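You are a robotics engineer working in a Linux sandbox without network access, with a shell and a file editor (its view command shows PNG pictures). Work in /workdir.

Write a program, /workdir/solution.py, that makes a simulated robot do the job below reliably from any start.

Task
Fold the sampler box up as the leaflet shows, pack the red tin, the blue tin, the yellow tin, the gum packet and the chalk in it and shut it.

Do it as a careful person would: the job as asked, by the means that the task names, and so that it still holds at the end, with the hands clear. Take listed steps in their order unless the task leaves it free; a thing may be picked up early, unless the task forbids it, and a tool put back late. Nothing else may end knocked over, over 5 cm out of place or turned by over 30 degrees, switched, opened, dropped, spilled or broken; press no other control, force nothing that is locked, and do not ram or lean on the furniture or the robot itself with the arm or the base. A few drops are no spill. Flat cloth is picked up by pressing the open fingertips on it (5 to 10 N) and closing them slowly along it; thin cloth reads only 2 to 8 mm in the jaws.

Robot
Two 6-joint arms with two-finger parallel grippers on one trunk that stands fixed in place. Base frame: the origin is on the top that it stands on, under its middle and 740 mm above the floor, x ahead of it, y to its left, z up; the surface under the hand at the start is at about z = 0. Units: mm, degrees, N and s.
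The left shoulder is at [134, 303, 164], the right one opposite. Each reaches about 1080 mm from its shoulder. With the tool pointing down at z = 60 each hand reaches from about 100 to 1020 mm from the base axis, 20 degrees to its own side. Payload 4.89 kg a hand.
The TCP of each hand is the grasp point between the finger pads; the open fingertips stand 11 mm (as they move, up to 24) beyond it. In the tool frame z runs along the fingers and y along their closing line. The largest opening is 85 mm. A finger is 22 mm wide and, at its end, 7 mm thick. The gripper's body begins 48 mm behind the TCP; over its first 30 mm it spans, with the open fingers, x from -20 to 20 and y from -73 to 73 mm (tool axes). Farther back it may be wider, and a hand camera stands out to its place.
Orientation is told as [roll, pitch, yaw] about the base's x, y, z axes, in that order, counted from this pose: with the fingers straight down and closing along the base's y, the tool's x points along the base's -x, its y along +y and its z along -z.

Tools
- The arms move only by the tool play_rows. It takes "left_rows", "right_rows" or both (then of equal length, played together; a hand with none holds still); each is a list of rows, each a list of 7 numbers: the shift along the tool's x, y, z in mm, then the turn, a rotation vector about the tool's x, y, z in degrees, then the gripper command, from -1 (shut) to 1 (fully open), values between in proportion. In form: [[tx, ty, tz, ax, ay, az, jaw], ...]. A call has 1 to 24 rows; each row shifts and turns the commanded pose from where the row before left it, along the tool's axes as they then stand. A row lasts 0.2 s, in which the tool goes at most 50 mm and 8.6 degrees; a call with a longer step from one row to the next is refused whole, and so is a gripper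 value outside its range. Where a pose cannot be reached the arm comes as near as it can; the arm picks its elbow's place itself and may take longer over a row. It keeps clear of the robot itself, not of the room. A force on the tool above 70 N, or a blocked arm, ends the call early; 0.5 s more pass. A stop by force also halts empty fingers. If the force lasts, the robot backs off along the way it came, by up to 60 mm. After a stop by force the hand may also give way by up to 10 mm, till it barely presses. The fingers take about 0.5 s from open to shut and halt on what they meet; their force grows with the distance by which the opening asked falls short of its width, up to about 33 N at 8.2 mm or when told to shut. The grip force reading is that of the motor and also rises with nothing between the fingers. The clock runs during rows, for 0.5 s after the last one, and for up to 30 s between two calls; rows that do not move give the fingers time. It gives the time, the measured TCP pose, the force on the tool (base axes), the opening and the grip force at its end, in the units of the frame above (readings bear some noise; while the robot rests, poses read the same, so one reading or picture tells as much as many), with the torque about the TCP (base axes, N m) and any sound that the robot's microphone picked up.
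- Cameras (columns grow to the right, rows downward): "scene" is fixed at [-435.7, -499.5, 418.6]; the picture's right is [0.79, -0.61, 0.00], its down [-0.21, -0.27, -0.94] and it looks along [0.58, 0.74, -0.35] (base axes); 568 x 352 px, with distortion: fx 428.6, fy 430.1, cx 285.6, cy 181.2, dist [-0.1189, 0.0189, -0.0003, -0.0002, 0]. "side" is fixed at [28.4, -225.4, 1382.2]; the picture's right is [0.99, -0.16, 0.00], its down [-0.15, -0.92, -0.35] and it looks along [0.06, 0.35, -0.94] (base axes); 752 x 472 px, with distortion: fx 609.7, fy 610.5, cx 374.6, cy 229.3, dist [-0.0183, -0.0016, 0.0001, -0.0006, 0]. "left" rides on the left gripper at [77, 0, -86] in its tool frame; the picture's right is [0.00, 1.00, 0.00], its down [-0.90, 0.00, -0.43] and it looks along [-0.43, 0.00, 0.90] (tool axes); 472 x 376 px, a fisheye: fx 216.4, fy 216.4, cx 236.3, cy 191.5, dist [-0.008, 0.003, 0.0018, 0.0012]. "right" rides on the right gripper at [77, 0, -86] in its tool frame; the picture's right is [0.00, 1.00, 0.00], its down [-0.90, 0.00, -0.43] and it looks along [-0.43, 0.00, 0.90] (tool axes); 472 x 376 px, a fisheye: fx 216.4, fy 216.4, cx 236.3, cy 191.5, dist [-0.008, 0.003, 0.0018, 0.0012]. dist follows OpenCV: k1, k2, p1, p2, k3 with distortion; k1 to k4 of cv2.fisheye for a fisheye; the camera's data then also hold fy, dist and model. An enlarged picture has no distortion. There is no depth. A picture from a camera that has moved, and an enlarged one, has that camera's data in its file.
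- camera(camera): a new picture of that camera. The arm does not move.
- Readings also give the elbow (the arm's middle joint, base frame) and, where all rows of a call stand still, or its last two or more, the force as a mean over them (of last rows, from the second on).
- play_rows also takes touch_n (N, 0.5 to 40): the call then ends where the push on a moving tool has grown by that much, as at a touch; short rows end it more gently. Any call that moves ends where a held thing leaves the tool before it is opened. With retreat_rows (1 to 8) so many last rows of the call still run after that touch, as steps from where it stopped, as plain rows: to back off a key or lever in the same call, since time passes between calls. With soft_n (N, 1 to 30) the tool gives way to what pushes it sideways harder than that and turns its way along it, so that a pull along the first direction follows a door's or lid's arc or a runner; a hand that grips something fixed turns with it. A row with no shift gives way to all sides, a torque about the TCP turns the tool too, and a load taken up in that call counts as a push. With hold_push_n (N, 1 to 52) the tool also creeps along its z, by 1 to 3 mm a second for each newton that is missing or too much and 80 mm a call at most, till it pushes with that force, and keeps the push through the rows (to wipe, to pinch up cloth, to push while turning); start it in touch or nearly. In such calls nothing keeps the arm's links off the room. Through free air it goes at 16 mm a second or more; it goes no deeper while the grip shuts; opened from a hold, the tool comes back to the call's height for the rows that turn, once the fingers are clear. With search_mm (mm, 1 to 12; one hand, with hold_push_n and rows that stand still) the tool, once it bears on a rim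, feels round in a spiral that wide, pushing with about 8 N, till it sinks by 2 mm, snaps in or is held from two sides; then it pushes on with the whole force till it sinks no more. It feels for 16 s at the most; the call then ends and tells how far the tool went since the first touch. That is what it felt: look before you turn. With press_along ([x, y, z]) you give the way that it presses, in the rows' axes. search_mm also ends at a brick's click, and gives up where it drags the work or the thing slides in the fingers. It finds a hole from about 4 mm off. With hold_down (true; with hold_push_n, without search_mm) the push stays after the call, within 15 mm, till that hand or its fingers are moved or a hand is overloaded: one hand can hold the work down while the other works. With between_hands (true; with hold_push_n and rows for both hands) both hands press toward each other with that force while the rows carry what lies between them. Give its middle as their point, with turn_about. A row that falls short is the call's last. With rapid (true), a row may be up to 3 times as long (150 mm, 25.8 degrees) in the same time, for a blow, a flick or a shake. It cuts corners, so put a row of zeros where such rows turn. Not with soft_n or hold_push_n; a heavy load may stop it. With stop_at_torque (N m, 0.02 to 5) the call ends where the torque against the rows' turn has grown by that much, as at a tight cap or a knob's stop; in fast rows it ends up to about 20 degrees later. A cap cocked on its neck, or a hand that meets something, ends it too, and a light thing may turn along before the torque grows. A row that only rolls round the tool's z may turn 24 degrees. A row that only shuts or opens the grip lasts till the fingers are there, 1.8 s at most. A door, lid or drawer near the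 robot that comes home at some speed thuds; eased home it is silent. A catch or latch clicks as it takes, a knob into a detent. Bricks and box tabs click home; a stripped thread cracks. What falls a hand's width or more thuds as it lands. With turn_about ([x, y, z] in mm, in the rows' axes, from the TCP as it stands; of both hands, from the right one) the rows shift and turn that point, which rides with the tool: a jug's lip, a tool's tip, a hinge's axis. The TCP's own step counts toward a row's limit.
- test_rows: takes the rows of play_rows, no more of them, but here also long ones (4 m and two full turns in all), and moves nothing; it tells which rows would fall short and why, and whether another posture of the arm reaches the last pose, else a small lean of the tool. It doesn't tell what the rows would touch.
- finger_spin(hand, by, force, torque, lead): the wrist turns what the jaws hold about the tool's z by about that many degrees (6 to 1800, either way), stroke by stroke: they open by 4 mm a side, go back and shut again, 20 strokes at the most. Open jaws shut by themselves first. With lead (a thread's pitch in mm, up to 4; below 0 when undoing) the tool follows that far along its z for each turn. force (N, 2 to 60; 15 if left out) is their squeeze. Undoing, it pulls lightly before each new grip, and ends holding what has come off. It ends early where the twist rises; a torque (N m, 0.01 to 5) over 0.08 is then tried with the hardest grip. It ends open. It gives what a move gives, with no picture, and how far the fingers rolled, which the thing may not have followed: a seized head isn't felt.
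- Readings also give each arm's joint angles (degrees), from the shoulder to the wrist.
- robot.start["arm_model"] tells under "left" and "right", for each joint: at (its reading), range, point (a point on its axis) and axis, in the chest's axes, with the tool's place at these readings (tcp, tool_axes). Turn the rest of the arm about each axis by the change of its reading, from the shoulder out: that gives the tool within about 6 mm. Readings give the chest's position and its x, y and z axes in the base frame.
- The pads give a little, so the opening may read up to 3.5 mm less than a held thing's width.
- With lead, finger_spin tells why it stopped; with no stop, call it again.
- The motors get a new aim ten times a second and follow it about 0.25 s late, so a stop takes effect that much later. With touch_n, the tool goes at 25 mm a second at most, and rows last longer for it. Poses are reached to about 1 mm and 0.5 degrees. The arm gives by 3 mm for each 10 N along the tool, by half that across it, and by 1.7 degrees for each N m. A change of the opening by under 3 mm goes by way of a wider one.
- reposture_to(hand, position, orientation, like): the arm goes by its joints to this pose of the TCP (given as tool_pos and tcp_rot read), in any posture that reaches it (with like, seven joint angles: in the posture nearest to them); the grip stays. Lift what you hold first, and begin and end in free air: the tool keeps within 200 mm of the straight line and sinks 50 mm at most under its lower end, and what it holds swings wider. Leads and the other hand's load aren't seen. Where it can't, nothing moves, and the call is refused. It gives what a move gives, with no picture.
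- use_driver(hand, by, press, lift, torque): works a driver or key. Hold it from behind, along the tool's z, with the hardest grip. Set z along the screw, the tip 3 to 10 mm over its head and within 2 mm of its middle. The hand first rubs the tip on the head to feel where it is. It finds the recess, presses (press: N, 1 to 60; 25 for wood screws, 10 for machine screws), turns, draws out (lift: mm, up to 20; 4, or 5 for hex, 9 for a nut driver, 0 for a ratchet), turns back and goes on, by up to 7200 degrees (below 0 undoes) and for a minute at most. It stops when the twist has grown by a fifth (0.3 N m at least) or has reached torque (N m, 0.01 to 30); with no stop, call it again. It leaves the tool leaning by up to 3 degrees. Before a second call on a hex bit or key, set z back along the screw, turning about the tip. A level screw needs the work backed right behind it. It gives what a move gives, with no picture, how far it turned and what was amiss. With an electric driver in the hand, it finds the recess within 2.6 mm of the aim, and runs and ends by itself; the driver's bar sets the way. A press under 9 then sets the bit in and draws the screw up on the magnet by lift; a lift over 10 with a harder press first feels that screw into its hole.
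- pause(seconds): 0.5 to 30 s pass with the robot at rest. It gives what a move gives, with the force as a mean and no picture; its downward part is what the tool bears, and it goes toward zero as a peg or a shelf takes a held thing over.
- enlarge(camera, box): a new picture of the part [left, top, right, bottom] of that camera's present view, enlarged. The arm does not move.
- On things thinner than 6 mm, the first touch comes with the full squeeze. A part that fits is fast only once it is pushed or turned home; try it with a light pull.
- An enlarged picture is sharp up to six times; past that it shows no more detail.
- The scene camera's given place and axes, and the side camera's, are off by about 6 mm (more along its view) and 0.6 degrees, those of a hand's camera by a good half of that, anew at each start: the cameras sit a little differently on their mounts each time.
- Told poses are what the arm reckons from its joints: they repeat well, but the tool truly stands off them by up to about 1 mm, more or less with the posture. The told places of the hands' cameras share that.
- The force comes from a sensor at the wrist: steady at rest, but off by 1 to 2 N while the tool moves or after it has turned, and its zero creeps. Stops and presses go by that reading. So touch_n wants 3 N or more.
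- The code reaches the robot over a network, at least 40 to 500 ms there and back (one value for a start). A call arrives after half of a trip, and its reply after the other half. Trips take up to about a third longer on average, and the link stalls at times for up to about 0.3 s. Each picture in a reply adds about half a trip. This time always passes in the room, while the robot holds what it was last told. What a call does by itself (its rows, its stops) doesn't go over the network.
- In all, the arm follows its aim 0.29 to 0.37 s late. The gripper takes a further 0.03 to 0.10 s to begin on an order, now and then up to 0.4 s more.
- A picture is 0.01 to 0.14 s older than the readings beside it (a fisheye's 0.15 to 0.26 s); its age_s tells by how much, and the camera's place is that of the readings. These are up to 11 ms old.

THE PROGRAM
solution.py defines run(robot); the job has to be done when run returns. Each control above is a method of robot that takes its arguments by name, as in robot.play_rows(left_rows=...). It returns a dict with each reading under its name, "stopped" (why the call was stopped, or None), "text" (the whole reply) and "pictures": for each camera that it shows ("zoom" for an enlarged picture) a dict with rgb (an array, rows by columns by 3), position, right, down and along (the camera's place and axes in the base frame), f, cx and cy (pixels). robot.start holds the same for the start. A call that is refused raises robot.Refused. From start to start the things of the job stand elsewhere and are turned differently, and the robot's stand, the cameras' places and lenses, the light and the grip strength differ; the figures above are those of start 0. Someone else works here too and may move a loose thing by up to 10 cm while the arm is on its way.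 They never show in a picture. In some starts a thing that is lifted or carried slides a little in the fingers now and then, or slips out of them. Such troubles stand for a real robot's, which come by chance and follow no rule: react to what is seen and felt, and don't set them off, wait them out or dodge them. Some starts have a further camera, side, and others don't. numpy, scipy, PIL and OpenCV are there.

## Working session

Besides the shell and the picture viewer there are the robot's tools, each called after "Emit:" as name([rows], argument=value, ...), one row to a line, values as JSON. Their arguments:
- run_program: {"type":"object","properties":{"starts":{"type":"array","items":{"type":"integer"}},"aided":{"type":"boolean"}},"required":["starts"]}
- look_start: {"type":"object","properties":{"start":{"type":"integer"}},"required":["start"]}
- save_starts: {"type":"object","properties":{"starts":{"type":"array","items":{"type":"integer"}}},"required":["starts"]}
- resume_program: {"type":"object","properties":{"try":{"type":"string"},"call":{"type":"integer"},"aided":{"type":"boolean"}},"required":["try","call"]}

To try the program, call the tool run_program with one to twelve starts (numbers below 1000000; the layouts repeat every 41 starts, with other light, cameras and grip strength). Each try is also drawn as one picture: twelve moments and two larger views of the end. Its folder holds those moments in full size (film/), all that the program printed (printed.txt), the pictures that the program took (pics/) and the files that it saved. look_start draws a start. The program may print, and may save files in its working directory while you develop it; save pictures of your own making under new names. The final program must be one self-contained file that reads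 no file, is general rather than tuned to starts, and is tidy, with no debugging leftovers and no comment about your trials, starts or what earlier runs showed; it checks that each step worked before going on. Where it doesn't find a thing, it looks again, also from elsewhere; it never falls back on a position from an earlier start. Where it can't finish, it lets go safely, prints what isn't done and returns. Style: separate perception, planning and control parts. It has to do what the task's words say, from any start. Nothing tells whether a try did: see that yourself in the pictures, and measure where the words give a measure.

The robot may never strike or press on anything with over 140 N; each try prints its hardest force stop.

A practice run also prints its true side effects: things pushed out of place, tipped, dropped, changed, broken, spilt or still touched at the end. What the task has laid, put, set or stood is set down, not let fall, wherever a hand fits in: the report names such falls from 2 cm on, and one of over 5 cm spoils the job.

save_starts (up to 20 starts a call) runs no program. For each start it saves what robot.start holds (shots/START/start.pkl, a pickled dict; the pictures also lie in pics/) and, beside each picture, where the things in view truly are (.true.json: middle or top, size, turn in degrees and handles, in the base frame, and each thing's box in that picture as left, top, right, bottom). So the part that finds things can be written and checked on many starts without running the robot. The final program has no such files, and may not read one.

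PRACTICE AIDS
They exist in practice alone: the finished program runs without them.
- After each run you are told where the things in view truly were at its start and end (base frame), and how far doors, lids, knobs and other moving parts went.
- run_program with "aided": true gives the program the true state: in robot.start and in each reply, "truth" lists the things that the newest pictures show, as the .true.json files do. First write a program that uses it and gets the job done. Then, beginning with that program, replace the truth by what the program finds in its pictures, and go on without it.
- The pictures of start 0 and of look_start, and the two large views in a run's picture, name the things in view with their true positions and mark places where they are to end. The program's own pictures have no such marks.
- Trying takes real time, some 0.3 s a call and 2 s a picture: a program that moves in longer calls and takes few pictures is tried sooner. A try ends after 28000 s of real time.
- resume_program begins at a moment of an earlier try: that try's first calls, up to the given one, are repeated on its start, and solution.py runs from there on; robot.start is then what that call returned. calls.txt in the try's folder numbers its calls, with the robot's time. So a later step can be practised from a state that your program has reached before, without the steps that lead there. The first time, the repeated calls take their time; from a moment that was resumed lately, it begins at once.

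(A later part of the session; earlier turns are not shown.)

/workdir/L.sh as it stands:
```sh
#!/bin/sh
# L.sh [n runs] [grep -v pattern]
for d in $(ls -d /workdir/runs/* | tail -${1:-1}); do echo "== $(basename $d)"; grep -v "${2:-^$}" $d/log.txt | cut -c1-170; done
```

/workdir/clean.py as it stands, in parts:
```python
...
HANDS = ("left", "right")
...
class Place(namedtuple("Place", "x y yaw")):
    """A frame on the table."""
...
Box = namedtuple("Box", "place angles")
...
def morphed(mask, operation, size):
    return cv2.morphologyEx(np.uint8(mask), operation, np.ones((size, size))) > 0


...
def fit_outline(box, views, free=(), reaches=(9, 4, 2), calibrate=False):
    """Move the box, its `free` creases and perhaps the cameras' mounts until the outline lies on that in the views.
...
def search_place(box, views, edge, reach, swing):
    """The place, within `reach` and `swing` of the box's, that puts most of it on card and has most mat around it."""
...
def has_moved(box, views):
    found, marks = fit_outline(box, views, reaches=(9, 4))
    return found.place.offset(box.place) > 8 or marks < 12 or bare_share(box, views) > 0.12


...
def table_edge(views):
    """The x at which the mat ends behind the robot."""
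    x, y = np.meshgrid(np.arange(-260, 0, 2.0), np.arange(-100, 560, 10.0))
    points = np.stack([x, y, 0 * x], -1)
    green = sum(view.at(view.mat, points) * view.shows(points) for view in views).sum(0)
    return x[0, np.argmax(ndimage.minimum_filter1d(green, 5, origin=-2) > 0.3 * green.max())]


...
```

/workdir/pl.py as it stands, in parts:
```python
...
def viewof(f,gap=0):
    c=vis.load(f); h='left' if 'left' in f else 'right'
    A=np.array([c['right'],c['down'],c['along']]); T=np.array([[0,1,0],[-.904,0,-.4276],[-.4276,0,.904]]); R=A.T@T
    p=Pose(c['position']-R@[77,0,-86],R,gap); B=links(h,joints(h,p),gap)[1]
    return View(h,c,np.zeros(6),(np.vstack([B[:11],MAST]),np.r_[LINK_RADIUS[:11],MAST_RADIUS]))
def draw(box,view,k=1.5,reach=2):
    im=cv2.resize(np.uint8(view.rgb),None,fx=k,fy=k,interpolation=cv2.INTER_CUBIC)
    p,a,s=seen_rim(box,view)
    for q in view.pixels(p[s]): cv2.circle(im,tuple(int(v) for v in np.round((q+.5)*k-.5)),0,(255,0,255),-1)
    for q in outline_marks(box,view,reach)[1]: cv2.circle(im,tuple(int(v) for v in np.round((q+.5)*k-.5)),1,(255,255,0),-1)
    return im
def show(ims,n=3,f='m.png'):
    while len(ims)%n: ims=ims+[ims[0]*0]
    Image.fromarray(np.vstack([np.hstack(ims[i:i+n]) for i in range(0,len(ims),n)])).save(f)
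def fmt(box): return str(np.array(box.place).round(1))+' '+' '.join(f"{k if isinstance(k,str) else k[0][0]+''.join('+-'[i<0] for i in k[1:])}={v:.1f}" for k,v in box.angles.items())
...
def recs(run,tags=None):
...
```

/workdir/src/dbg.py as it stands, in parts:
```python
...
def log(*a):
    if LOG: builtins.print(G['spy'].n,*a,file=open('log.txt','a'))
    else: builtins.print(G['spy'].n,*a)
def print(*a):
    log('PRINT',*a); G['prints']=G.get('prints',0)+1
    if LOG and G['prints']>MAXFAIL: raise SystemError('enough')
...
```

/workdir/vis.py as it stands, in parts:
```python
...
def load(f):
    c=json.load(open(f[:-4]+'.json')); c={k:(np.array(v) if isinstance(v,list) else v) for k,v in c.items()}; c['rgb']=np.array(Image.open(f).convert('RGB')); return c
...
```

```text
truly, at the start (base frame, mm): sampler box middle [95.0, 183.0, 2.0], turned -178.0 degrees; tin middle [276.0, 62.0, 18.0], turned 72.0 degrees; sampler box inside top [95.0, 181.0, 3.0], turned -178.0 degrees; tin middle [280.0, 132.0, 18.0], turned 87.0 degrees; tin middle [284.0, 202.0, 18.0], turned 102.0 degrees; gum packet middle [288.0, 279.0, 18.0], turned 87.0 degrees; chalk middle [292.0, 362.0, 18.0], turned 87.0 degrees; leaflet middle [534.0, 256.0, 133.0], turned -103.0 degrees; sampler box left back ear middle [204.0, 81.0, 2.0], turned to 0.0 degrees (shut 90.0, open 0.0); order board middle [284.0, 212.0, 7.0], turned 87.0 degrees; sampler box left lid wing middle [197.0, -23.0, 2.0], turned to 0.0 degrees (shut 90.0, open 0.0); sampler box left side middle [200.0, 187.0, 2.0], turned to 0.0 degrees (shut 90.0, open 0.0); tube socket middle [359.0, -230.0, 21.0], turned -90.0 degrees; yoke middle [284.0, -222.0, 16.0], turned -90.0 degrees; empty paint tube middle [189.0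, -198.0, 45.0], turned -90.0 degrees; sampler box back wall middle [98.0, 77.0, 2.0], turned to -0.0 degrees (shut 90.0, open 0.0)
truly, at the end (base frame, mm): sampler box middle [95.0, 183.0, 2.0], turned -178.0 degrees; tin middle [276.0, 62.0, 18.0], turned 72.0 degrees; sampler box inside top [95.0, 181.0, 3.0], turned -178.0 degrees; tin middle [280.0, 132.0, 18.0], turned 87.0 degrees; tin middle [284.0, 202.0, 18.0], turned 102.0 degrees; gum packet middle [288.0, 279.0, 18.0], turned 87.0 degrees; chalk middle [292.0, 362.0, 18.0], turned 87.0 degrees; sampler box left side middle [200.0, 187.0, 2.0], turned to 0.0 degrees (shut 90.0, open 0.0); sampler box left back ear middle [204.0, 81.0, 2.0], turned to 0.0 degrees (shut 90.0, open 0.0); order board middle [284.0, 212.0, 7.0], turned 87.0 degrees; sampler box back wall middle [98.0, 77.0, 2.0], turned to -0.0 degrees (shut 90.0, open 0.0); sampler box left front ear middle [196.0, 294.0, 2.0], turned to -0.0 degrees (shut 90.0, open 0.0); sampler box right front ear middle [-14.0, 287.0, 2.0], turned to -0.0 degrees (shut 90.0, open 0.0); sampler box right side middle [-11.0, 179.0, 2.0], turned to 0.0 degrees (shut 90.0, open 0.0); sampler box front wall middle [91.0, 289.0, 2.0], turned to -0.0 degrees (shut 90.0, open 0.0); sampler box wall top middle [90.0, 316.0, 2.0], turned to -0.0 degrees (shut 90.0, open 0.0)
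truly, parts that move: sampler box left back ear turns from 90 (shut) to 0 (open) degrees: 0 at the start, 0 to 0 on the way, 0 at the end; sampler box left lid wing turns from 90 (shut) to 0 (open) degrees: 0 at the start, 0 to 0 on the way, 0 at the end; sampler box left side turns from 90 (shut) to 0 (open) degrees: 0 at the start, 0 to 0 on the way, 0 at the end; sampler box back wall turns from 90 (shut) to 0 (open) degrees: -0 at the start, -0 to -0 on the way, -0 at the end; sampler box right side turns from 90 (shut) to 0 (open) degrees: 0 at the start, 0 to 0 on the way, 0 at the end; sampler box right back ear turns from 90 (shut) to 0 (open) degrees: 0 at the start, 0 to 0 on the way, 0 at the end; sampler box right front ear turns from 90 (shut) to 0 (open) degrees: -0 at the start, -0 to -0 on the way, -0 at the end; sampler box front wall turns from 90 (shut) to 0 (open) degrees: -0 at the start, -0 to -0 on the way, -0 at the end

start 55: the program ran to its end; ended at 1534 s after 739 calls; force stops 0; side effects: none; picture: runs/053_start55/film.png
truly, at the start (base frame, mm): sampler box middle [53.0, 256.0, 2.0], turned -178.0 degrees; tin middle [295.0, 20.0, 18.0], turned 80.0 degrees; sampler box inside top [53.0, 255.0, 3.0], turned -178.0 degrees; tin middle [289.0, 90.0, 18.0], turned 95.0 degrees; tin middle [282.0, 160.0, 18.0], turned 110.0 degrees; gum packet middle [275.0, 236.0, 18.0], turned 95.0 degrees; chalk middle [267.0, 319.0, 18.0], turned 95.0 degrees; leaflet middle [529.0, 224.0, 133.0], turned -103.0 degrees; order board middle [281.0, 170.0, 7.0], turned 95.0 degrees; sampler box left lid wing middle [156.0, 51.0, 2.0], turned to 0.0 degrees (shut 90.0, open 0.0); tube socket middle [359.0, -230.0,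 21.0], turned -90.0 degrees; sampler box left back ear middle [162.0, 155.0, 2.0], turned to 0.0 degrees (shut 90.0, open 0.0); yoke middle [284.0, -222.0, 16.0], turned -90.0 degrees; sampler box left side middle [158.0, 260.0, 2.0], turned to 0.0 degrees (shut 90.0, open 0.0)
truly, at the end (base frame, mm): sampler box middle [105.0, 211.0, 2.0], turned 171.0 degrees; tin middle [155.0, 225.0, 12.0], turned 162.0 degrees; sampler box inside top [104.0, 209.0, 3.0], turned 171.0 degrees; tin middle [109.0, 232.0, 12.0], turned 177.0 degrees; tin middle [60.0, 239.0, 12.0], turned -168.0 degrees; gum packet middle [133.0, 166.0, 12.0], turned 172.0 degrees; sampler box lid middle [104.0, 206.0, 46.0], turned to 92.1 degrees (shut 90.0, open 0.0); sampler box left lid wing middle [181.0, 197.0, 27.0], turned to 87.7 degrees (shut 90.0, open 0.0); sampler box left side middle [185.0, 198.0, 26.0], turned to 89.5 degrees (shut 90.0, open 0.0); sampler box left back ear middle [147.0, 125.0, 26.0], turned to 90.0 degrees (shut 90.0, open 0.0); sampler box wall top middle [117.0, 288.0, 50.0], turned to 90.9 degrees (shut 90.0, open 0.0); sampler box back wall middle [92.0, 130.0, 26.0], turned to 90.5 degrees (shut 90.0, open 0.0); sampler box lid flap middle [115.0, 278.0, 23.0], turned to 98.0 degrees (shut 90.0, open 0.0); sampler box inner wall middle [116.0, 285.0, 26.0], turned to 88.3 degrees (shut 90.0, open 0.0); sampler box front wall middle [117.0, 292.0, 26.0], turned to 89.4 degrees (shut 90.0, open 0.0); order board middle [281.0, 170.0, 7.0], turned 95.0 degrees
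truly, parts that move: sampler box left lid wing turns from 90 (shut) to 0 (open) degrees: 0 at the start, 0 to 95.9 on the way, 87.7 at the end; sampler box left back ear turns from 90 (shut) to 0 (open) degrees: 0 at the start, -13.4 to 142.3 on the way, 90 at the end; sampler box left side turns from 90 (shut) to 0 (open) degrees: 0 at the start, 0 to 140.9 on the way, 89.5 at the end; sampler box right back ear turns from 90 (shut) to 0 (open) degrees: 0 at the start, -19 to 144.9 on the way, 86.9 at the end; sampler box back wall turns from 90 (shut) to 0 (open) degrees: -0 at the start, -1.1 to 90.5 on the way, 90.5 at the end; sampler box right lid wing turns from 90 (shut) to 0 (open) degrees: 0 at the start, 0 to 96 on the way, 87.3 at the end; sampler box lid turns from 90 (shut) to 0 (open) degrees: 0 at the start, -1.4 to 92.1 on the way, 92.1 at the end; sampler box right side turns from 90 (shut) to 0 (open) degrees: 0 at the start, 0 to 143 on the way, 89.5 at the end

start 56: the program ran to its end; ended at 1290 s after 775 calls; force stops 0; side effects: none; picture: runs/053_start56/film.png
truly, at the start (base frame, mm): sampler box middle [82.0, 212.0, 2.0], turned 172.0 degrees; tin middle [271.0, 402.0, 18.0], turned -106.0 degrees; sampler box inside top [82.0, 210.0, 3.0], turned 172.0 degrees; tin middle [269.0, 332.0, 18.0], turned -91.0 degrees; tin middle [267.0, 262.0, 18.0], turned -76.0 degrees; gum packet middle [265.0, 185.0, 18.0], turned -91.0 degrees; chalk middle [263.0, 102.0, 18.0], turned -91.0 degrees; leaflet middle [535.0, 218.0, 133.0], turned -102.0 degrees; painting t-shirt middle [88.0, 674.0, 38.0], its own corners (two of the hem, then the upper outer ends) [[80.0, 754.0, 6.0], [91.0, 682.0, 5.0], [-10.0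, 625.0, 5.0], [164.0, 729.0, 5.0]], the middle of its top edge [64.0, 586.0, 12.0], 20% lying open; tube socket middle [359.0, -230.0, 21.0], turned -90.0 degrees; basket middle [79.0, 678.0, 35.0], turned 180.0 degrees; order board middle [267.0, 252.0, 7.0], turned -91.0 degrees; sampler box left back ear middle [172.0, 94.0, 2.0], turned to 0.0 degrees (shut 90.0, open 0.0); yoke middle [284.0, -222.0, 16.0], turned -90.0 degrees; sampler box left lid wing middle [148.0, -8.0, 2.0], turned to 0.0 degrees (shut 90.0, open 0.0); sampler box left side middle [187.0, 198.0, 2.0], turned to 0.0 degrees (shut 90.0, open 0.0)
truly, at the end (base frame, mm): sampler box middle [105.0, 210.0, 2.0], turned 172.0 degrees; sampler box inside top [105.0, 208.0, 3.0], turned 172.0 degrees; tin middle [104.0, 232.0, 12.0], turned -9.0 degrees; tin middle [153.0, 225.0, 12.0], turned 5.0 degrees; gum packet middle [63.0, 176.0, 12.0], turned -8.0 degrees; chalk middle [132.0, 166.0, 12.0], turned -8.0 degrees; sampler box lid middle [104.0, 205.0, 46.0], turned to 91.9 degrees (shut 90.0, open 0.0); sampler box left lid wing middle [182.0, 197.0, 28.0], turned to 87.7 degrees (shut 90.0, open 0.0); sampler box left side middle [186.0, 199.0, 26.0], turned to 89.4 degrees (shut 90.0, open 0.0); sampler box left back ear middle [148.0, 125.0, 26.0], turned to 90.0 degrees (shut 90.0, open 0.0); sampler box wall top middle [116.0, 288.0, 50.0], turned to 89.7 degrees (shut 90.0, open 0.0); sampler box back wall middle [94.0, 129.0, 26.0], turned to 90.5 degrees (shut 90.0, open 0.0); sampler box left front ear middle [168.0, 280.0, 26.0], turned to 89.6 degrees (shut 90.0, open 0.0); sampler box lid flap middle [114.0, 277.0, 24.0], turned to 98.5 degrees (shut 90.0, open 0.0); sampler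 box inner wall middle [115.0, 284.0, 26.0], turned to 89.4 degrees (shut 90.0, open 0.0); sampler box front wall middle [116.0, 291.0, 26.0], turned to 89.4 degrees (shut 90.0, open 0.0)
truly, parts that move: sampler box left back ear turns from 90 (shut) to 0 (open) degrees: 0 at the start, -14.2 to 145.4 on the way, 90 at the end; sampler box left lid wing turns from 90 (shut) to 0 (open) degrees: 0 at the start, 0 to 99.2 on the way, 87.7 at the end; sampler box left side turns from 90 (shut) to 0 (open) degrees: 0 at the start, 0 to 141.3 on the way, 89.4 at the end; sampler box back wall turns from 90 (shut) to 0 (open) degrees: -0 at the start, -1.5 to 90.5 on the way, 90.5 at the end; sampler box lid turns from 90 (shut) to 0 (open) degrees: 0 at the start, -1.1 to 91.9 on the way, 91.9 at the end; sampler box right back ear turns from 90 (shut) to 0 (open) degrees: 0 at the start, -15.9 to 144.6 on the way, 86.8 at the end; sampler box left front ear turns from 90 (shut) to 0 (open) degrees: -0 at the start, -14.2 to 145 on the way, 89.6 at the end; sampler box right side turns from 90 (shut) to 0 (open) degrees: 0 at the start, 0 to 141.8 on the way, 89.4 at the end

start 57: the program ran to its end; ended at 1407 s after 729 calls; force stops 0; side effects: none; picture: runs/053_start57/film.png
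truly, at the start (base frame, mm): sampler box middle [104.0, 255.0, 2.0], turned 175.0 degrees; tin middle [385.0, 497.0, 18.0], turned -113.0 degrees; sampler box inside top [104.0, 253.0, 3.0], turned 175.0 degrees; tin middle [376.0, 427.0, 18.0], turned -98.0 degrees; tin middle [366.0, 358.0, 18.0], turned -83.0 degrees; gum packet middle [356.0, 281.0, 18.0], turned -98.0 degrees; chalk middle [345.0, 199.0, 18.0], turned -98.0 degrees; leaflet middle [558.0, 267.0, 133.0], turned -87.0 degrees; painting t-shirt middle [138.0, 674.0, 38.0], its own corners (two of the hem, then the upper outer ends) [[130.0, 754.0, 6.0], [141.0, 682.0, 5.0], [40.0, 625.0, 5.0], [214.0, 729.0, 5.0]], the middle of its top edge [114.0, 586.0, 12.0], 20% lying open; basket middle [129.0, 678.0, 35.0], turned 180.0 degrees; sampler box left back ear middle [200.0, 141.0, 2.0], turned to 0.0 degrees (shut 90.0, open 0.0); order board middle [365.0, 348.0, 7.0], turned -98.0 degrees; sampler box left lid wing middle [182.0, 38.0, 2.0], turned to 0.0 degrees (shut 90.0, open 0.0); sampler box left side middle [209.0, 246.0, 2.0], turned to 0.0 degrees (shut 90.0, open 0.0)
truly, at the end (base frame, mm): sampler box middle [106.0, 210.0, 2.0], turned 172.0 degrees; tin middle [58.0, 238.0, 12.0], turned -30.0 degrees; sampler box inside top [105.0, 208.0, 3.0], turned 172.0 degrees; tin middle [108.0, 234.0, 12.0], turned -16.0 degrees; tin middle [152.0, 227.0, 12.0], turned 0.0 degrees; gum packet middle [65.0, 178.0, 12.0], turned -9.0 degrees; chalk middle [136.0, 169.0, 12.0], turned -9.0 degrees; sampler box lid middle [105.0, 206.0, 46.0], turned to 92.1 degrees (shut 90.0, open 0.0); sampler box left lid wing middle [182.0, 197.0, 27.0], turned to 87.8 degrees (shut 90.0,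 open 0.0); sampler box left side middle [187.0, 198.0, 26.0], turned to 89.5 degrees (shut 90.0, open 0.0); sampler box left back ear middle [149.0, 125.0, 26.0], turned to 90.0 degrees (shut 90.0, open 0.0); sampler box wall top middle [117.0, 288.0, 50.0], turned to 91.0 degrees (shut 90.0, open 0.0); sampler box back wall middle [94.0, 130.0, 26.0], turned to 90.5 degrees (shut 90.0, open 0.0); sampler box left front ear middle [169.0, 280.0, 26.0], turned to 89.6 degrees (shut 90.0, open 0.0); sampler box lid flap middle [115.0, 278.0, 23.0], turned to 98.0 degrees (shut 90.0, open 0.0); sampler box inner wall middle [116.0, 284.0, 26.0], turned to 88.2 degrees (shut 90.0, open 0.0)
truly, parts that move: sampler box left back ear turns from 90 (shut) to 0 (open) degrees: 0 at the start, -14.2 to 144.7 on the way, 90 at the end; sampler box left lid wing turns from 90 (shut) to 0 (open) degrees: 0 at the start, 0 to 94.9 on the way, 87.8 at the end; sampler box left side turns from 90 (shut) to 0 (open) degrees: 0 at the start, 0 to 141.4 on the way, 89.5 at the end; sampler box back wall turns from 90 (shut) to 0 (open) degrees: -0 at the start, -0.4 to 90.5 on the way, 90.5 at the end; sampler box lid turns from 90 (shut) to 0 (open) degrees: 0 at the start, -1.2 to 92.1 on the way, 92.1 at the end; sampler box right back ear turns from 90 (shut) to 0 (open) degrees: 0 at the start, -17.8 to 145.2 on the way, 87.1 at the end; sampler box right lid wing turns from 90 (shut) to 0 (open) degrees: 0 at the start, 0 to 95.7 on the way, 87.3 at the end; sampler box lid flap turns from 90 (shut) to 0 (open) degrees: 0 at the start, 0 to 166.6 on the way, 98 at the end

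start 58: the program ran to its end; ended at 1224 s after 718 calls; force stops 0; side effects: none; picture: runs/053_start58/film.png
truly, at the start (base frame, mm): sampler box middle [74.0, 202.0, 2.0], turned 171.0 degrees; tin middle [319.0, 384.0, 18.0], turned -116.0 degrees; sampler box inside top [74.0, 200.0, 3.0], turned 171.0 degrees; tin middle [305.0, 315.0, 18.0], turned -101.0 degrees; tin middle [292.0, 247.0, 18.0], turned -86.0 degrees; gum packet middle [277.0, 171.0, 18.0], turned -101.0 degrees; chalk middle [261.0, 90.0, 18.0], turned -101.0 degrees; leaflet middle [520.0, 249.0, 133.0], turned -79.0 degrees; order board middle [290.0, 237.0, 7.0], turned -101.0 degrees; tube socket middle [359.0, -230.0, 21.0], turned -90.0 degrees; yoke middle [284.0, -222.0, 16.0], turned -90.0 degrees; sampler box left back ear middle [161.0, 81.0, 2.0], turned to 0.0 degrees (shut 90.0, open 0.0); sampler box left side middle [179.0, 185.0, 2.0], turned to 0.0 degrees (shut 90.0, open 0.0); empty paint tube middle [189.0, -198.0, 45.0], turned -90.0 degrees; sampler box left lid wing middle [134.0, -20.0, 2.0], turned to 0.0 degrees (shut 90.0, open 0.0)
truly, at the end (base frame, mm): sampler box middle [103.0, 209.0, 2.0], turned 171.0 degrees; tin middle [56.0, 237.0, 12.0], turned -35.0 degrees; sampler box inside top [102.0, 207.0, 3.0], turned 171.0 degrees; tin middle [102.0, 230.0, 12.0], turned -20.0 degrees; tin middle [148.0, 223.0, 12.0], turned -5.0 degrees; gum packet middle [60.0, 175.0, 12.0], turned -9.0 degrees; chalk middle [131.0, 164.0, 12.0], turned -9.0 degrees; sampler box lid middle [102.0, 204.0, 46.0], turned to 91.9 degrees (shut 90.0, open 0.0); sampler box left lid wing middle [179.0, 194.0, 28.0], turned to 87.7 degrees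 (shut 90.0, open 0.0); sampler box left side middle [183.0, 196.0, 26.0], turned to 89.4 degrees (shut 90.0, open 0.0); sampler box left back ear middle [145.0, 123.0, 26.0], turned to 90.0 degrees (shut 90.0, open 0.0); sampler box wall top middle [115.0, 286.0, 50.0], turned to 90.2 degrees (shut 90.0, open 0.0); sampler box back wall middle [90.0, 128.0, 26.0], turned to 90.5 degrees (shut 90.0, open 0.0); sampler box left front ear middle [167.0, 278.0, 26.0], turned to 89.6 degrees (shut 90.0, open 0.0); sampler box lid flap middle [113.0, 277.0, 24.0], turned to 96.0 degrees (shut 90.0, open 0.0); sampler box inner wall middle [114.0, 283.0, 26.0], turned to 89.0 degrees (shut 90.0, open 0.0)
truly, parts that move: sampler box left back ear turns from 90 (shut) to 0 (open) degrees: 0 at the start, -14.5 to 144.8 on the way, 90 at the end; sampler box left side turns from 90 (shut) to 0 (open) degrees: 0 at the start, 0 to 141.5 on the way, 89.4 at the end; sampler box left lid wing turns from 90 (shut) to 0 (open) degrees: 0 at the start, 0 to 98.3 on the way, 87.7 at the end; sampler box right back ear turns from 90 (shut) to 0 (open) degrees: 0 at the start, -16.7 to 143.6 on the way, 87 at the end; sampler box back wall turns from 90 (shut) to 0 (open) degrees: -0 at the start, -1.2 to 90.5 on the way, 90.5 at the end; sampler box right side turns from 90 (shut) to 0 (open) degrees: 0 at the start, 0 to 142.1 on the way, 89.4 at the end; sampler box right lid wing turns from 90 (shut) to 0 (open) degrees: 0 at the start, 0 to 96.7 on the way, 87.2 at the end; sampler box lid turns from 90 (shut) to 0 (open) degrees: 0 at the start, -1.5 to 91.9 on the way, 91.9 at the end

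start 59: the program ran to its end; ended at 1314 s after 750 calls; force stops 0; side effects: none; picture: runs/053_start59/film.png
truly, at the start (base frame, mm): sampler box middle [58.0, 196.0, 2.0], turned -172.0 degrees; tin middle [280.0, 439.0, 18.0], turned -95.0 degrees; sampler box inside top [58.0, 194.0, 3.0], turned -172.0 degrees; tin middle [293.0, 370.0, 18.0], turned -80.0 degrees; tin middle [305.0, 301.0, 18.0], turned -65.0 degrees; gum packet middle [319.0, 225.0, 18.0], turned -80.0 degrees; chalk middle [334.0, 144.0, 18.0], turned -80.0 degrees; leaflet middle [535.0, 250.0, 133.0], turned -99.0 degrees; painting t-shirt middle [88.0, 674.0, 38.0], its own corners (two of the hem, then the upper outer ends) [[79.0, 754.0, 6.0], [91.0, 682.0, 5.0], [-10.0, 625.0, 5.0], [163.0, 729.0, 5.0]], the middle of its top edge [64.0, 586.0, 12.0], 20% lying open; basket middle [79.0, 678.0, 35.0], turned -180.0 degrees; order board middle [307.0, 291.0, 7.0], turned -80.0 degrees; sampler box left back ear middle [177.0, 107.0, 2.0], turned to 0.0 degrees (shut 90.0, open 0.0); sampler box left lid wing middle [181.0, 2.0, 2.0], turned to 0.0 degrees (shut 90.0, open 0.0); tube socket middle [359.0, -230.0, 21.0], turned -90.0 degrees; sampler box left side middle [162.0, 211.0, 2.0], turned to 0.0 degrees (shut 90.0, open 0.0); yoke middle [284.0, -222.0, 16.0], turned -90.0 degrees
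truly, at the end (base frame, mm): sampler box middle [106.0, 212.0, 2.0], turned 171.0 degrees; tin middle [59.0, 239.0, 12.0], turned -28.0 degrees; sampler box inside top [106.0, 210.0, 3.0], turned 171.0 degrees; tin middle [110.0, 233.0, 12.0], turned 2.0 degrees; tin middle [155.0, 227.0, 12.0], turned 17.0 degrees; gum packet middle [65.0, 179.0, 12.0], turned -8.0 degrees; chalk middle [136.0, 168.0, 12.0], turned -8.0 degrees; sampler box lid middle [105.0, 207.0, 46.0], turned to 92.0 degrees (shut 90.0, open 0.0); sampler box left lid wing middle [183.0, 198.0, 28.0], turned to 87.7 degrees (shut 90.0, open 0.0); sampler box left side middle [187.0, 199.0, 26.0], turned to 89.4 degrees (shut 90.0, open 0.0); sampler box left back ear middle [148.0, 126.0, 26.0], turned to 90.0 degrees (shut 90.0, open 0.0); sampler box wall top middle [118.0, 289.0, 50.0], turned to 90.3 degrees (shut 90.0, open 0.0); sampler box back wall middle [94.0, 131.0, 26.0], turned to 90.5 degrees (shut 90.0, open 0.0); sampler box left front ear middle [170.0, 281.0, 26.0], turned to 89.6 degrees (shut 90.0, open 0.0); sampler box lid flap middle [116.0, 279.0, 24.0], turned to 97.4 degrees (shut 90.0, open 0.0); sampler box inner wall middle [117.0, 286.0, 26.0], turned to 88.9 degrees (shut 90.0, open 0.0)
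truly, parts that move: sampler box left back ear turns from 90 (shut) to 0 (open) degrees: 0 at the start, -12.9 to 142.7 on the way, 90 at the end; sampler box left lid wing turns from 90 (shut) to 0 (open) degrees: 0 at the start, 0 to 95.5 on the way, 87.7 at the end; sampler box left side turns from 90 (shut) to 0 (open) degrees: 0 at the start, 0 to 140.7 on the way, 89.4 at the end; sampler box back wall turns from 90 (shut) to 0 (open) degrees: -0 at the start, -0.9 to 90.5 on the way, 90.5 at the end; sampler box left front ear turns from 90 (shut) to 0 (open) degrees: -0 at the start, -12.9 to 145 on the way, 89.6 at the end; sampler box lid turns from 90 (shut) to 0 (open) degrees: 0 at the start, -1.5 to 92 on the way, 92 at the end; sampler box front wall turns from 90 (shut) to 0 (open) degrees: -0 at the start, -0 to 90.3 on the way, 89.4 at the end; sampler box right front ear turns from 90 (shut) to 0 (open) degrees: -0 at the start, -18.8 to 144.7 on the way, 89.6 at the end
```

```bash
cd /workdir; cp clean.py v053.py; ./L.sh 12 ' S \[\|STEP\|room\|BLANK\|click\|END\|folded'
```

```text
== 053_start41
== 053_start43
653   thing yellow tin [128.9 259.5   3. ] err [0.9 4.5 0.  0. ]
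== 053_start45
605 PRINT Trying again: the yellow tin is not in the jaws
616   thing yellow tin [223.2 132.3   9. ] err [ 1.2 -2.7 11.  -0. ]
620   thing yellow tin [221.9 131.1   9. ] err [-0.1 -3.9 11.  -0. ]
621   !! stopped in row 4 (right hand): the force on the tool changed by as muc None [-0.1  0.   0.8]
621 PRINT Trying again: a move was stopped: stopped in row 4 (right hand): the force on the tool changed by as much as was asked; the commanded pose now lies on the row's
632   thing yellow tin [221.4 132.6   9. ] err [-0.6 -2.4 11.   0. ]
636   thing yellow tin [221.9 132.    9. ] err [-0.1 -3.  11.  -0. ]
637   !! stopped in row 3 (right hand): the force on the tool changed by as muc None [-0.6 -0.1  1.5]
637 PRINT Trying again: a move was stopped: stopped in row 3 (right hand): the force on the tool changed by as much as was asked; the commanded pose now lies on the row's
648   thing yellow tin [222.8 132.1   9. ] err [ 0.8 -2.9 11.  -0. ]
652   thing yellow tin [221.9 130.9   9. ] err [-0.1 -4.1 11.   0. ]
653   !! stopped in row 3 (right hand): the force on the tool changed by as muc None [-0.5 -0.6  2. ]
653 PRINT Trying again: a move was stopped: stopped in row 3 (right hand): the force on the tool changed by as much as was asked; the commanded pose now lies on the row's
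664   thing yellow tin [222.2 132.1   9. ] err [ 0.2 -2.9 11.   0. ]
664 PRINT Gave up: it has not worked in several tries. Not done: pack the yellow tin; pack the gum packet; pack the chalk; check the packing; shut the lid
== 053_start46
632 PRINT Trying again: the chalk did not go down into its place
== 053_start50
== 053_start51
42   thing yellow tin [280.2 245.9   9. ] err [ 0.2 -4.1  0.  -0. ]
== 053_start54
150 PRINT Gave up: the blank is not to be seen. Not done: find the blank; find the things; fold up the sides and their ears; lock the front wall; crease the lid; pack the
== 053_start55
== 053_start56
== 053_start57
== 053_start58
42   thing red tin [317.  379.2   9. ] err [-2.  -4.8  0.   0. ]
42   thing yellow tin [291.  240.9   9. ] err [-1.  -6.1  0.  -0. ]
== 053_start59
640 PRINT Trying again: the chalk is not in the jaws
```

```bash
cd /workdir && export OMP_NUM_THREADS=1 && cat > t.py <<'E'
exec(open('/workdir/pl.py').read())
r=next(recs((53,54),['blank'])); V=r['V'](); print(len(V),fmt(r['true'])); V=V[:len(V)//4]
for v in V: v.mount=np.zeros(6)
e=table_edge(V[:2]); T=np.array(r['true'].place)
a=search_place(Box(Place(25,200,0),{}),V[:2],e,200,60); b=search_place(a,V,e,150,12)
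c,m=fit_outline(fit_outline(b,V,reaches=(18,10))[0],V,reaches=(12,6,3,2),calibrate=True)
print(e,a.place-T,b.place-T,c.place-T,m,[int(has_moved(c,[v])) for v in V])
W=[V[1],V[-1]]
ims=[draw(c,v,1) for v in W]+[np.uint8(np.dstack([v.card,v.mat,0*v.mat])*255) for v in W[:1]]
R=[r for r in recs((53,45),['thing']) if r['name']=='yellow tin' and r['n']>590]
ims+=[np.uint8(r['V']()[0].rgb) for r in R[:3]]; print([r['n'] for r in R])
show(ims)
E
python3 t.py; sed -n '598,607p' runs/053_start45/calls.txt | cut -c1-200
```

```text
40 [ 94.6 182.8   2. ] 
-102.0 [ 0.4 -2.8  2. ] [ 0.4 -2.8  2. ] [-0.8  0.1  0.1] 689 [0, 1, 0, 0, 0, 0, 1, 1, 1, 1]
[592, 596, 616, 620, 632, 636, 648, 652, 664]
598 1159.9 s play_rows
599 1161.0 s play_rows
600 1162.2 s play_rows
601 1163.4 s pause
602 1165.0 s play_rows
603 1166.1 s play_rows
604 1167.6 s play_rows
605 1170.1 s play_rows
606 1171.8 s play_rows
607 1173.5 s play_rows
```

View /workdir/m.png

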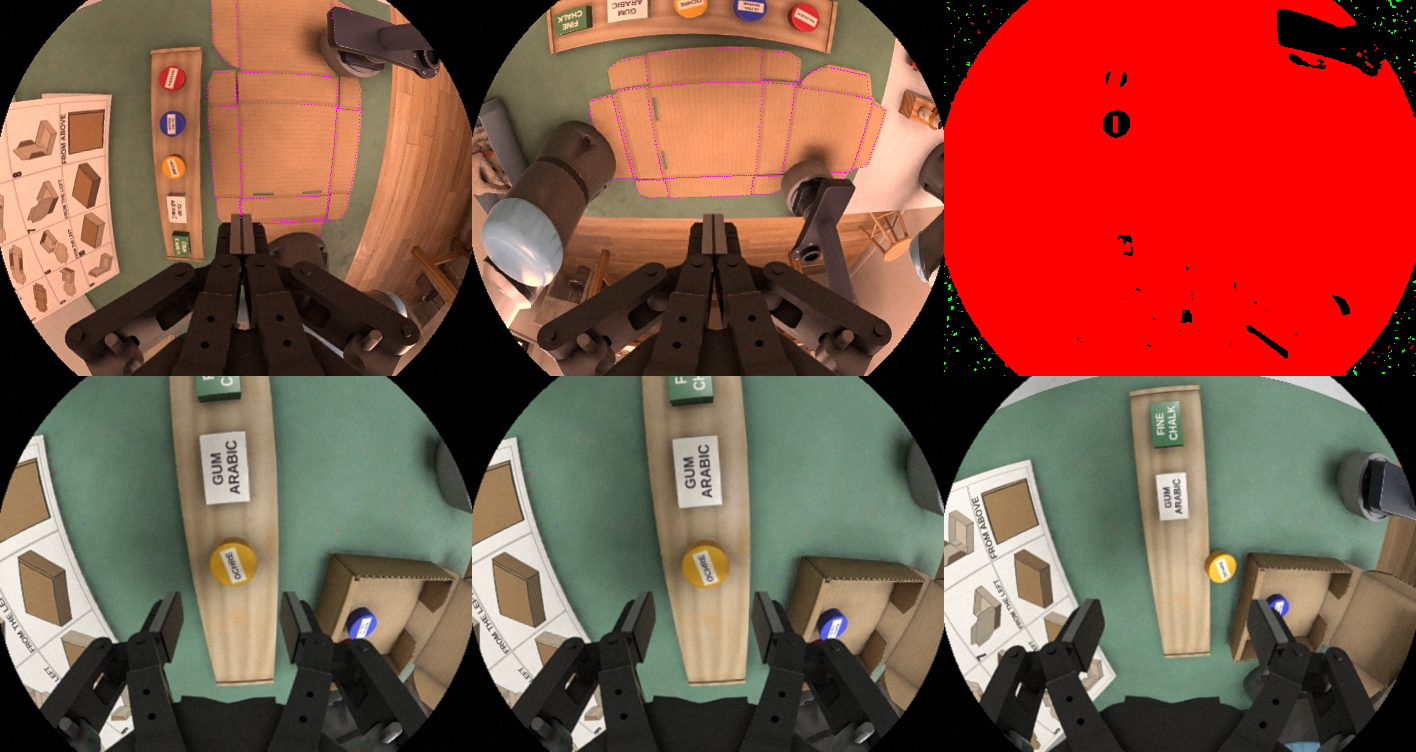

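```bash
cd /workdir && export OMP_NUM_THREADS=1 && cat > t.py <<'E'
exec(open('/workdir/pl.py').read())
ims=[]
for run,n in(((53,46),632),((53,59),640)):
    R=[r for r in recs(run,['thing']) if r['name']=='chalk' and r['n']>n-16][:4]
    for r in R: print(run,r['n'],r['item'])
    ims+=[np.uint8(R[-2]['V']()[0].rgb)]
show(ims,2)
# raw mat colour per start and camera
import json
D=[]
for n in range(40):
  for h in HANDS:
    c=vis.load(glob.glob(f'shots/{n}/pics/*{h}.png')[0]); v=viewof(glob.glob(f'shots/{n}/pics/*{h}.png')[0],85)
    l=np.log(cv2.GaussianBlur(v.rgb,(0,0),.8)+6); m=morphed(v.mat,cv2.MORPH_OPEN,7)
    if m.sum()>500: D.append([np.median((l[...,0]-l[...,1])[m]),np.median((l[...,1]-l[...,2])[m]),n])
D=np.array(D); np.set_printoptions(precision=2); print(len(D),D.mean(0),D.std(0)); print(D[np.argsort(D[:,0]+D[:,1])[[0,1,2,-3,-2,-1]]]); print(np.sort(D[:,1]-D[:,0])[[0,1,-2,-1]])
v=next(recs((53,54),['blank']))['V']()[1]; l=np.log(v.rgb[20:80,100:140]+6).mean((0,1)); print(l[0]-l[1],l[1]-l[2])
E
python3 t.py; cat runs/053_start59/printed.txt | tail -3; ls runs/053_start59
```

```text
(53, 46) 621 (array([315., -53.,   9.]), -88.0)
(53, 46) 643 (array([312., -23.,   9.]), -86.0)
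(53, 46) 647 (array([312., -23.,   9.]), -86.0)
(53, 46) 668 (array([ 66., 172.,   3.]), -91.0)
(53, 59) 633 (array([334., 144.,   9.]), -80.0)
(53, 59) 651 (array([316., 205.,   9.]), -80.0)
(53, 59) 655 (array([316., 205.,   9.]), -80.0)
(53, 59) 676 (array([ 65., 170.,   3.]), -92.0)
80 [-0.26  0.12 19.5 ] [ 0.04  0.03 11.54]
[[-0.34  0.06 26.  ]
 [-0.34  0.1   9.  ]
 [-0.26  0.06 22.  ]
 [-0.2   0.16 36.  ]
 [-0.17  0.19 37.  ]
 [-0.1   0.26 13.  ]]
[0.33 0.33 0.45 0.49]
0.07274723 0.30139542
calls.txt
film
film.png
log.txt
pics
printed.txt
rec.pkl
solution.py
```

View /workdir/m.png

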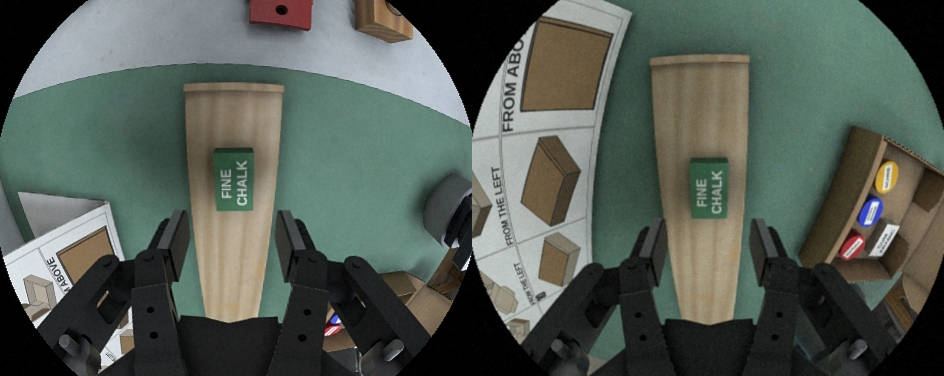

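```bash
cd /workdir && export OMP_NUM_THREADS=1 && cat > t.py <<'E'
exec(open('/workdir/pl.py').read())
np.set_printoptions(precision=2)
def est(rgb):
    r,g,b=np.moveaxis(np.log(cv2.GaussianBlur(np.float32(rgb),(0,0),.8)+6),-1,0); red,yel=r-g,g-b
    old=(red<0)&(yel>0)&(np.abs(yel-red-.385)<.13)
    G=cv2.blur(yel-red,(5,5)); G=np.where((G<0.7)&(g>3.4),G,-1)
    top=np.percentile(ndimage.minimum_filter(G,7),99); new=np.abs(G-top)<0.1
    f=lambda m:[np.median(red[m]),np.median(yel[m])] if m.sum()>1000 else [9,9]
    return f(old)+f(new)+[top,new.mean()]
for d in ['053_start54','053_start45','053_start59','053_start41','052_start12','050_start26','050_start37','040_start24']:
  for h in HANDS:
    E=np.array([est(np.array(Image.open(f))[...,:3]) for f in sorted(glob.glob(f'runs/{d}/pics/*{h}.png'))[::2]])
    print(d[4:],h[0],len(E),'new',E[:,2:4].mean(0),'ptp',np.ptp(E[:,2:4],axis=0),'maxdiff',np.abs(E[:,:2]-E[:,2:4]).max(0),'min top/share',E[:,4:].min(0))
E
python3 t.py
```

```text
start54 l 11 new [-0.27  0.11] ptp [0.01 0.01] maxdiff [0. 0.] min top/share [0.37 0.1 ]
start54 r 11 new [0.07 0.3 ] ptp [0.01 0.01] maxdiff [8.94 8.71] min top/share [0.23 0.1 ]
start45 l 21 new [-0.24  0.13] ptp [0.02 0.02] maxdiff [0. 0.] min top/share [0.36 0.03]
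start45 r 30 new [-0.23  0.16] ptp [0.03 0.02] maxdiff [0.01 0.  ] min top/share [0.38 0.09]
start59 l 25 new [-0.25  0.13] ptp [0.02 0.02] maxdiff [0. 0.] min top/share [0.37 0.03]
start59 r 32 new [-0.29  0.12] ptp [0.01 0.02] maxdiff [0.02 0.  ] min top/share [0.4  0.06]
start41 l 24 new [-0.29  0.09] ptp [0.02 0.02] maxdiff [0. 0.] min top/share [0.37 0.03]
start41 r 31 new [-0.27  0.08] ptp [0.02 0.02] maxdiff [0. 0.] min top/share [0.34 0.04]
start12 l 25 new [-0.25  0.11] ptp [0.02 0.02] maxdiff [0. 0.] min top/share [0.35 0.03]
start12 r 32 new [-0.24  0.12] ptp [0.02 0.01] maxdiff [0. 0.] min top/share [0.37 0.13]
start26 l 23 new [-0.24  0.13] ptp [0.02 0.03] maxdiff [0. 0.] min top/share [0.35 0.03]
start26 r 30 new [-0.34  0.07] ptp [0.02 0.02] maxdiff [0.01 0.  ] min top/share [0.4  0.08]
start37 l 25 new [-0.17  0.18] ptp [0.01 0.02] maxdiff [0. 0.] min top/share [0.35 0.04]
start37 r 33 new [-0.23  0.14] ptp [0.02 0.03] maxdiff [0.01 0.  ] min top/share [0.37 0.11]
start24 l 29 new [-0.3   0.12] ptp [0.03 0.03] maxdiff [0. 0.] min top/share [0.4  0.03]
start24 r 37 new [-0.3   0.13] ptp [0.03 0.03] maxdiff [0.01 0.  ] min top/share [0.42 0.09]
```

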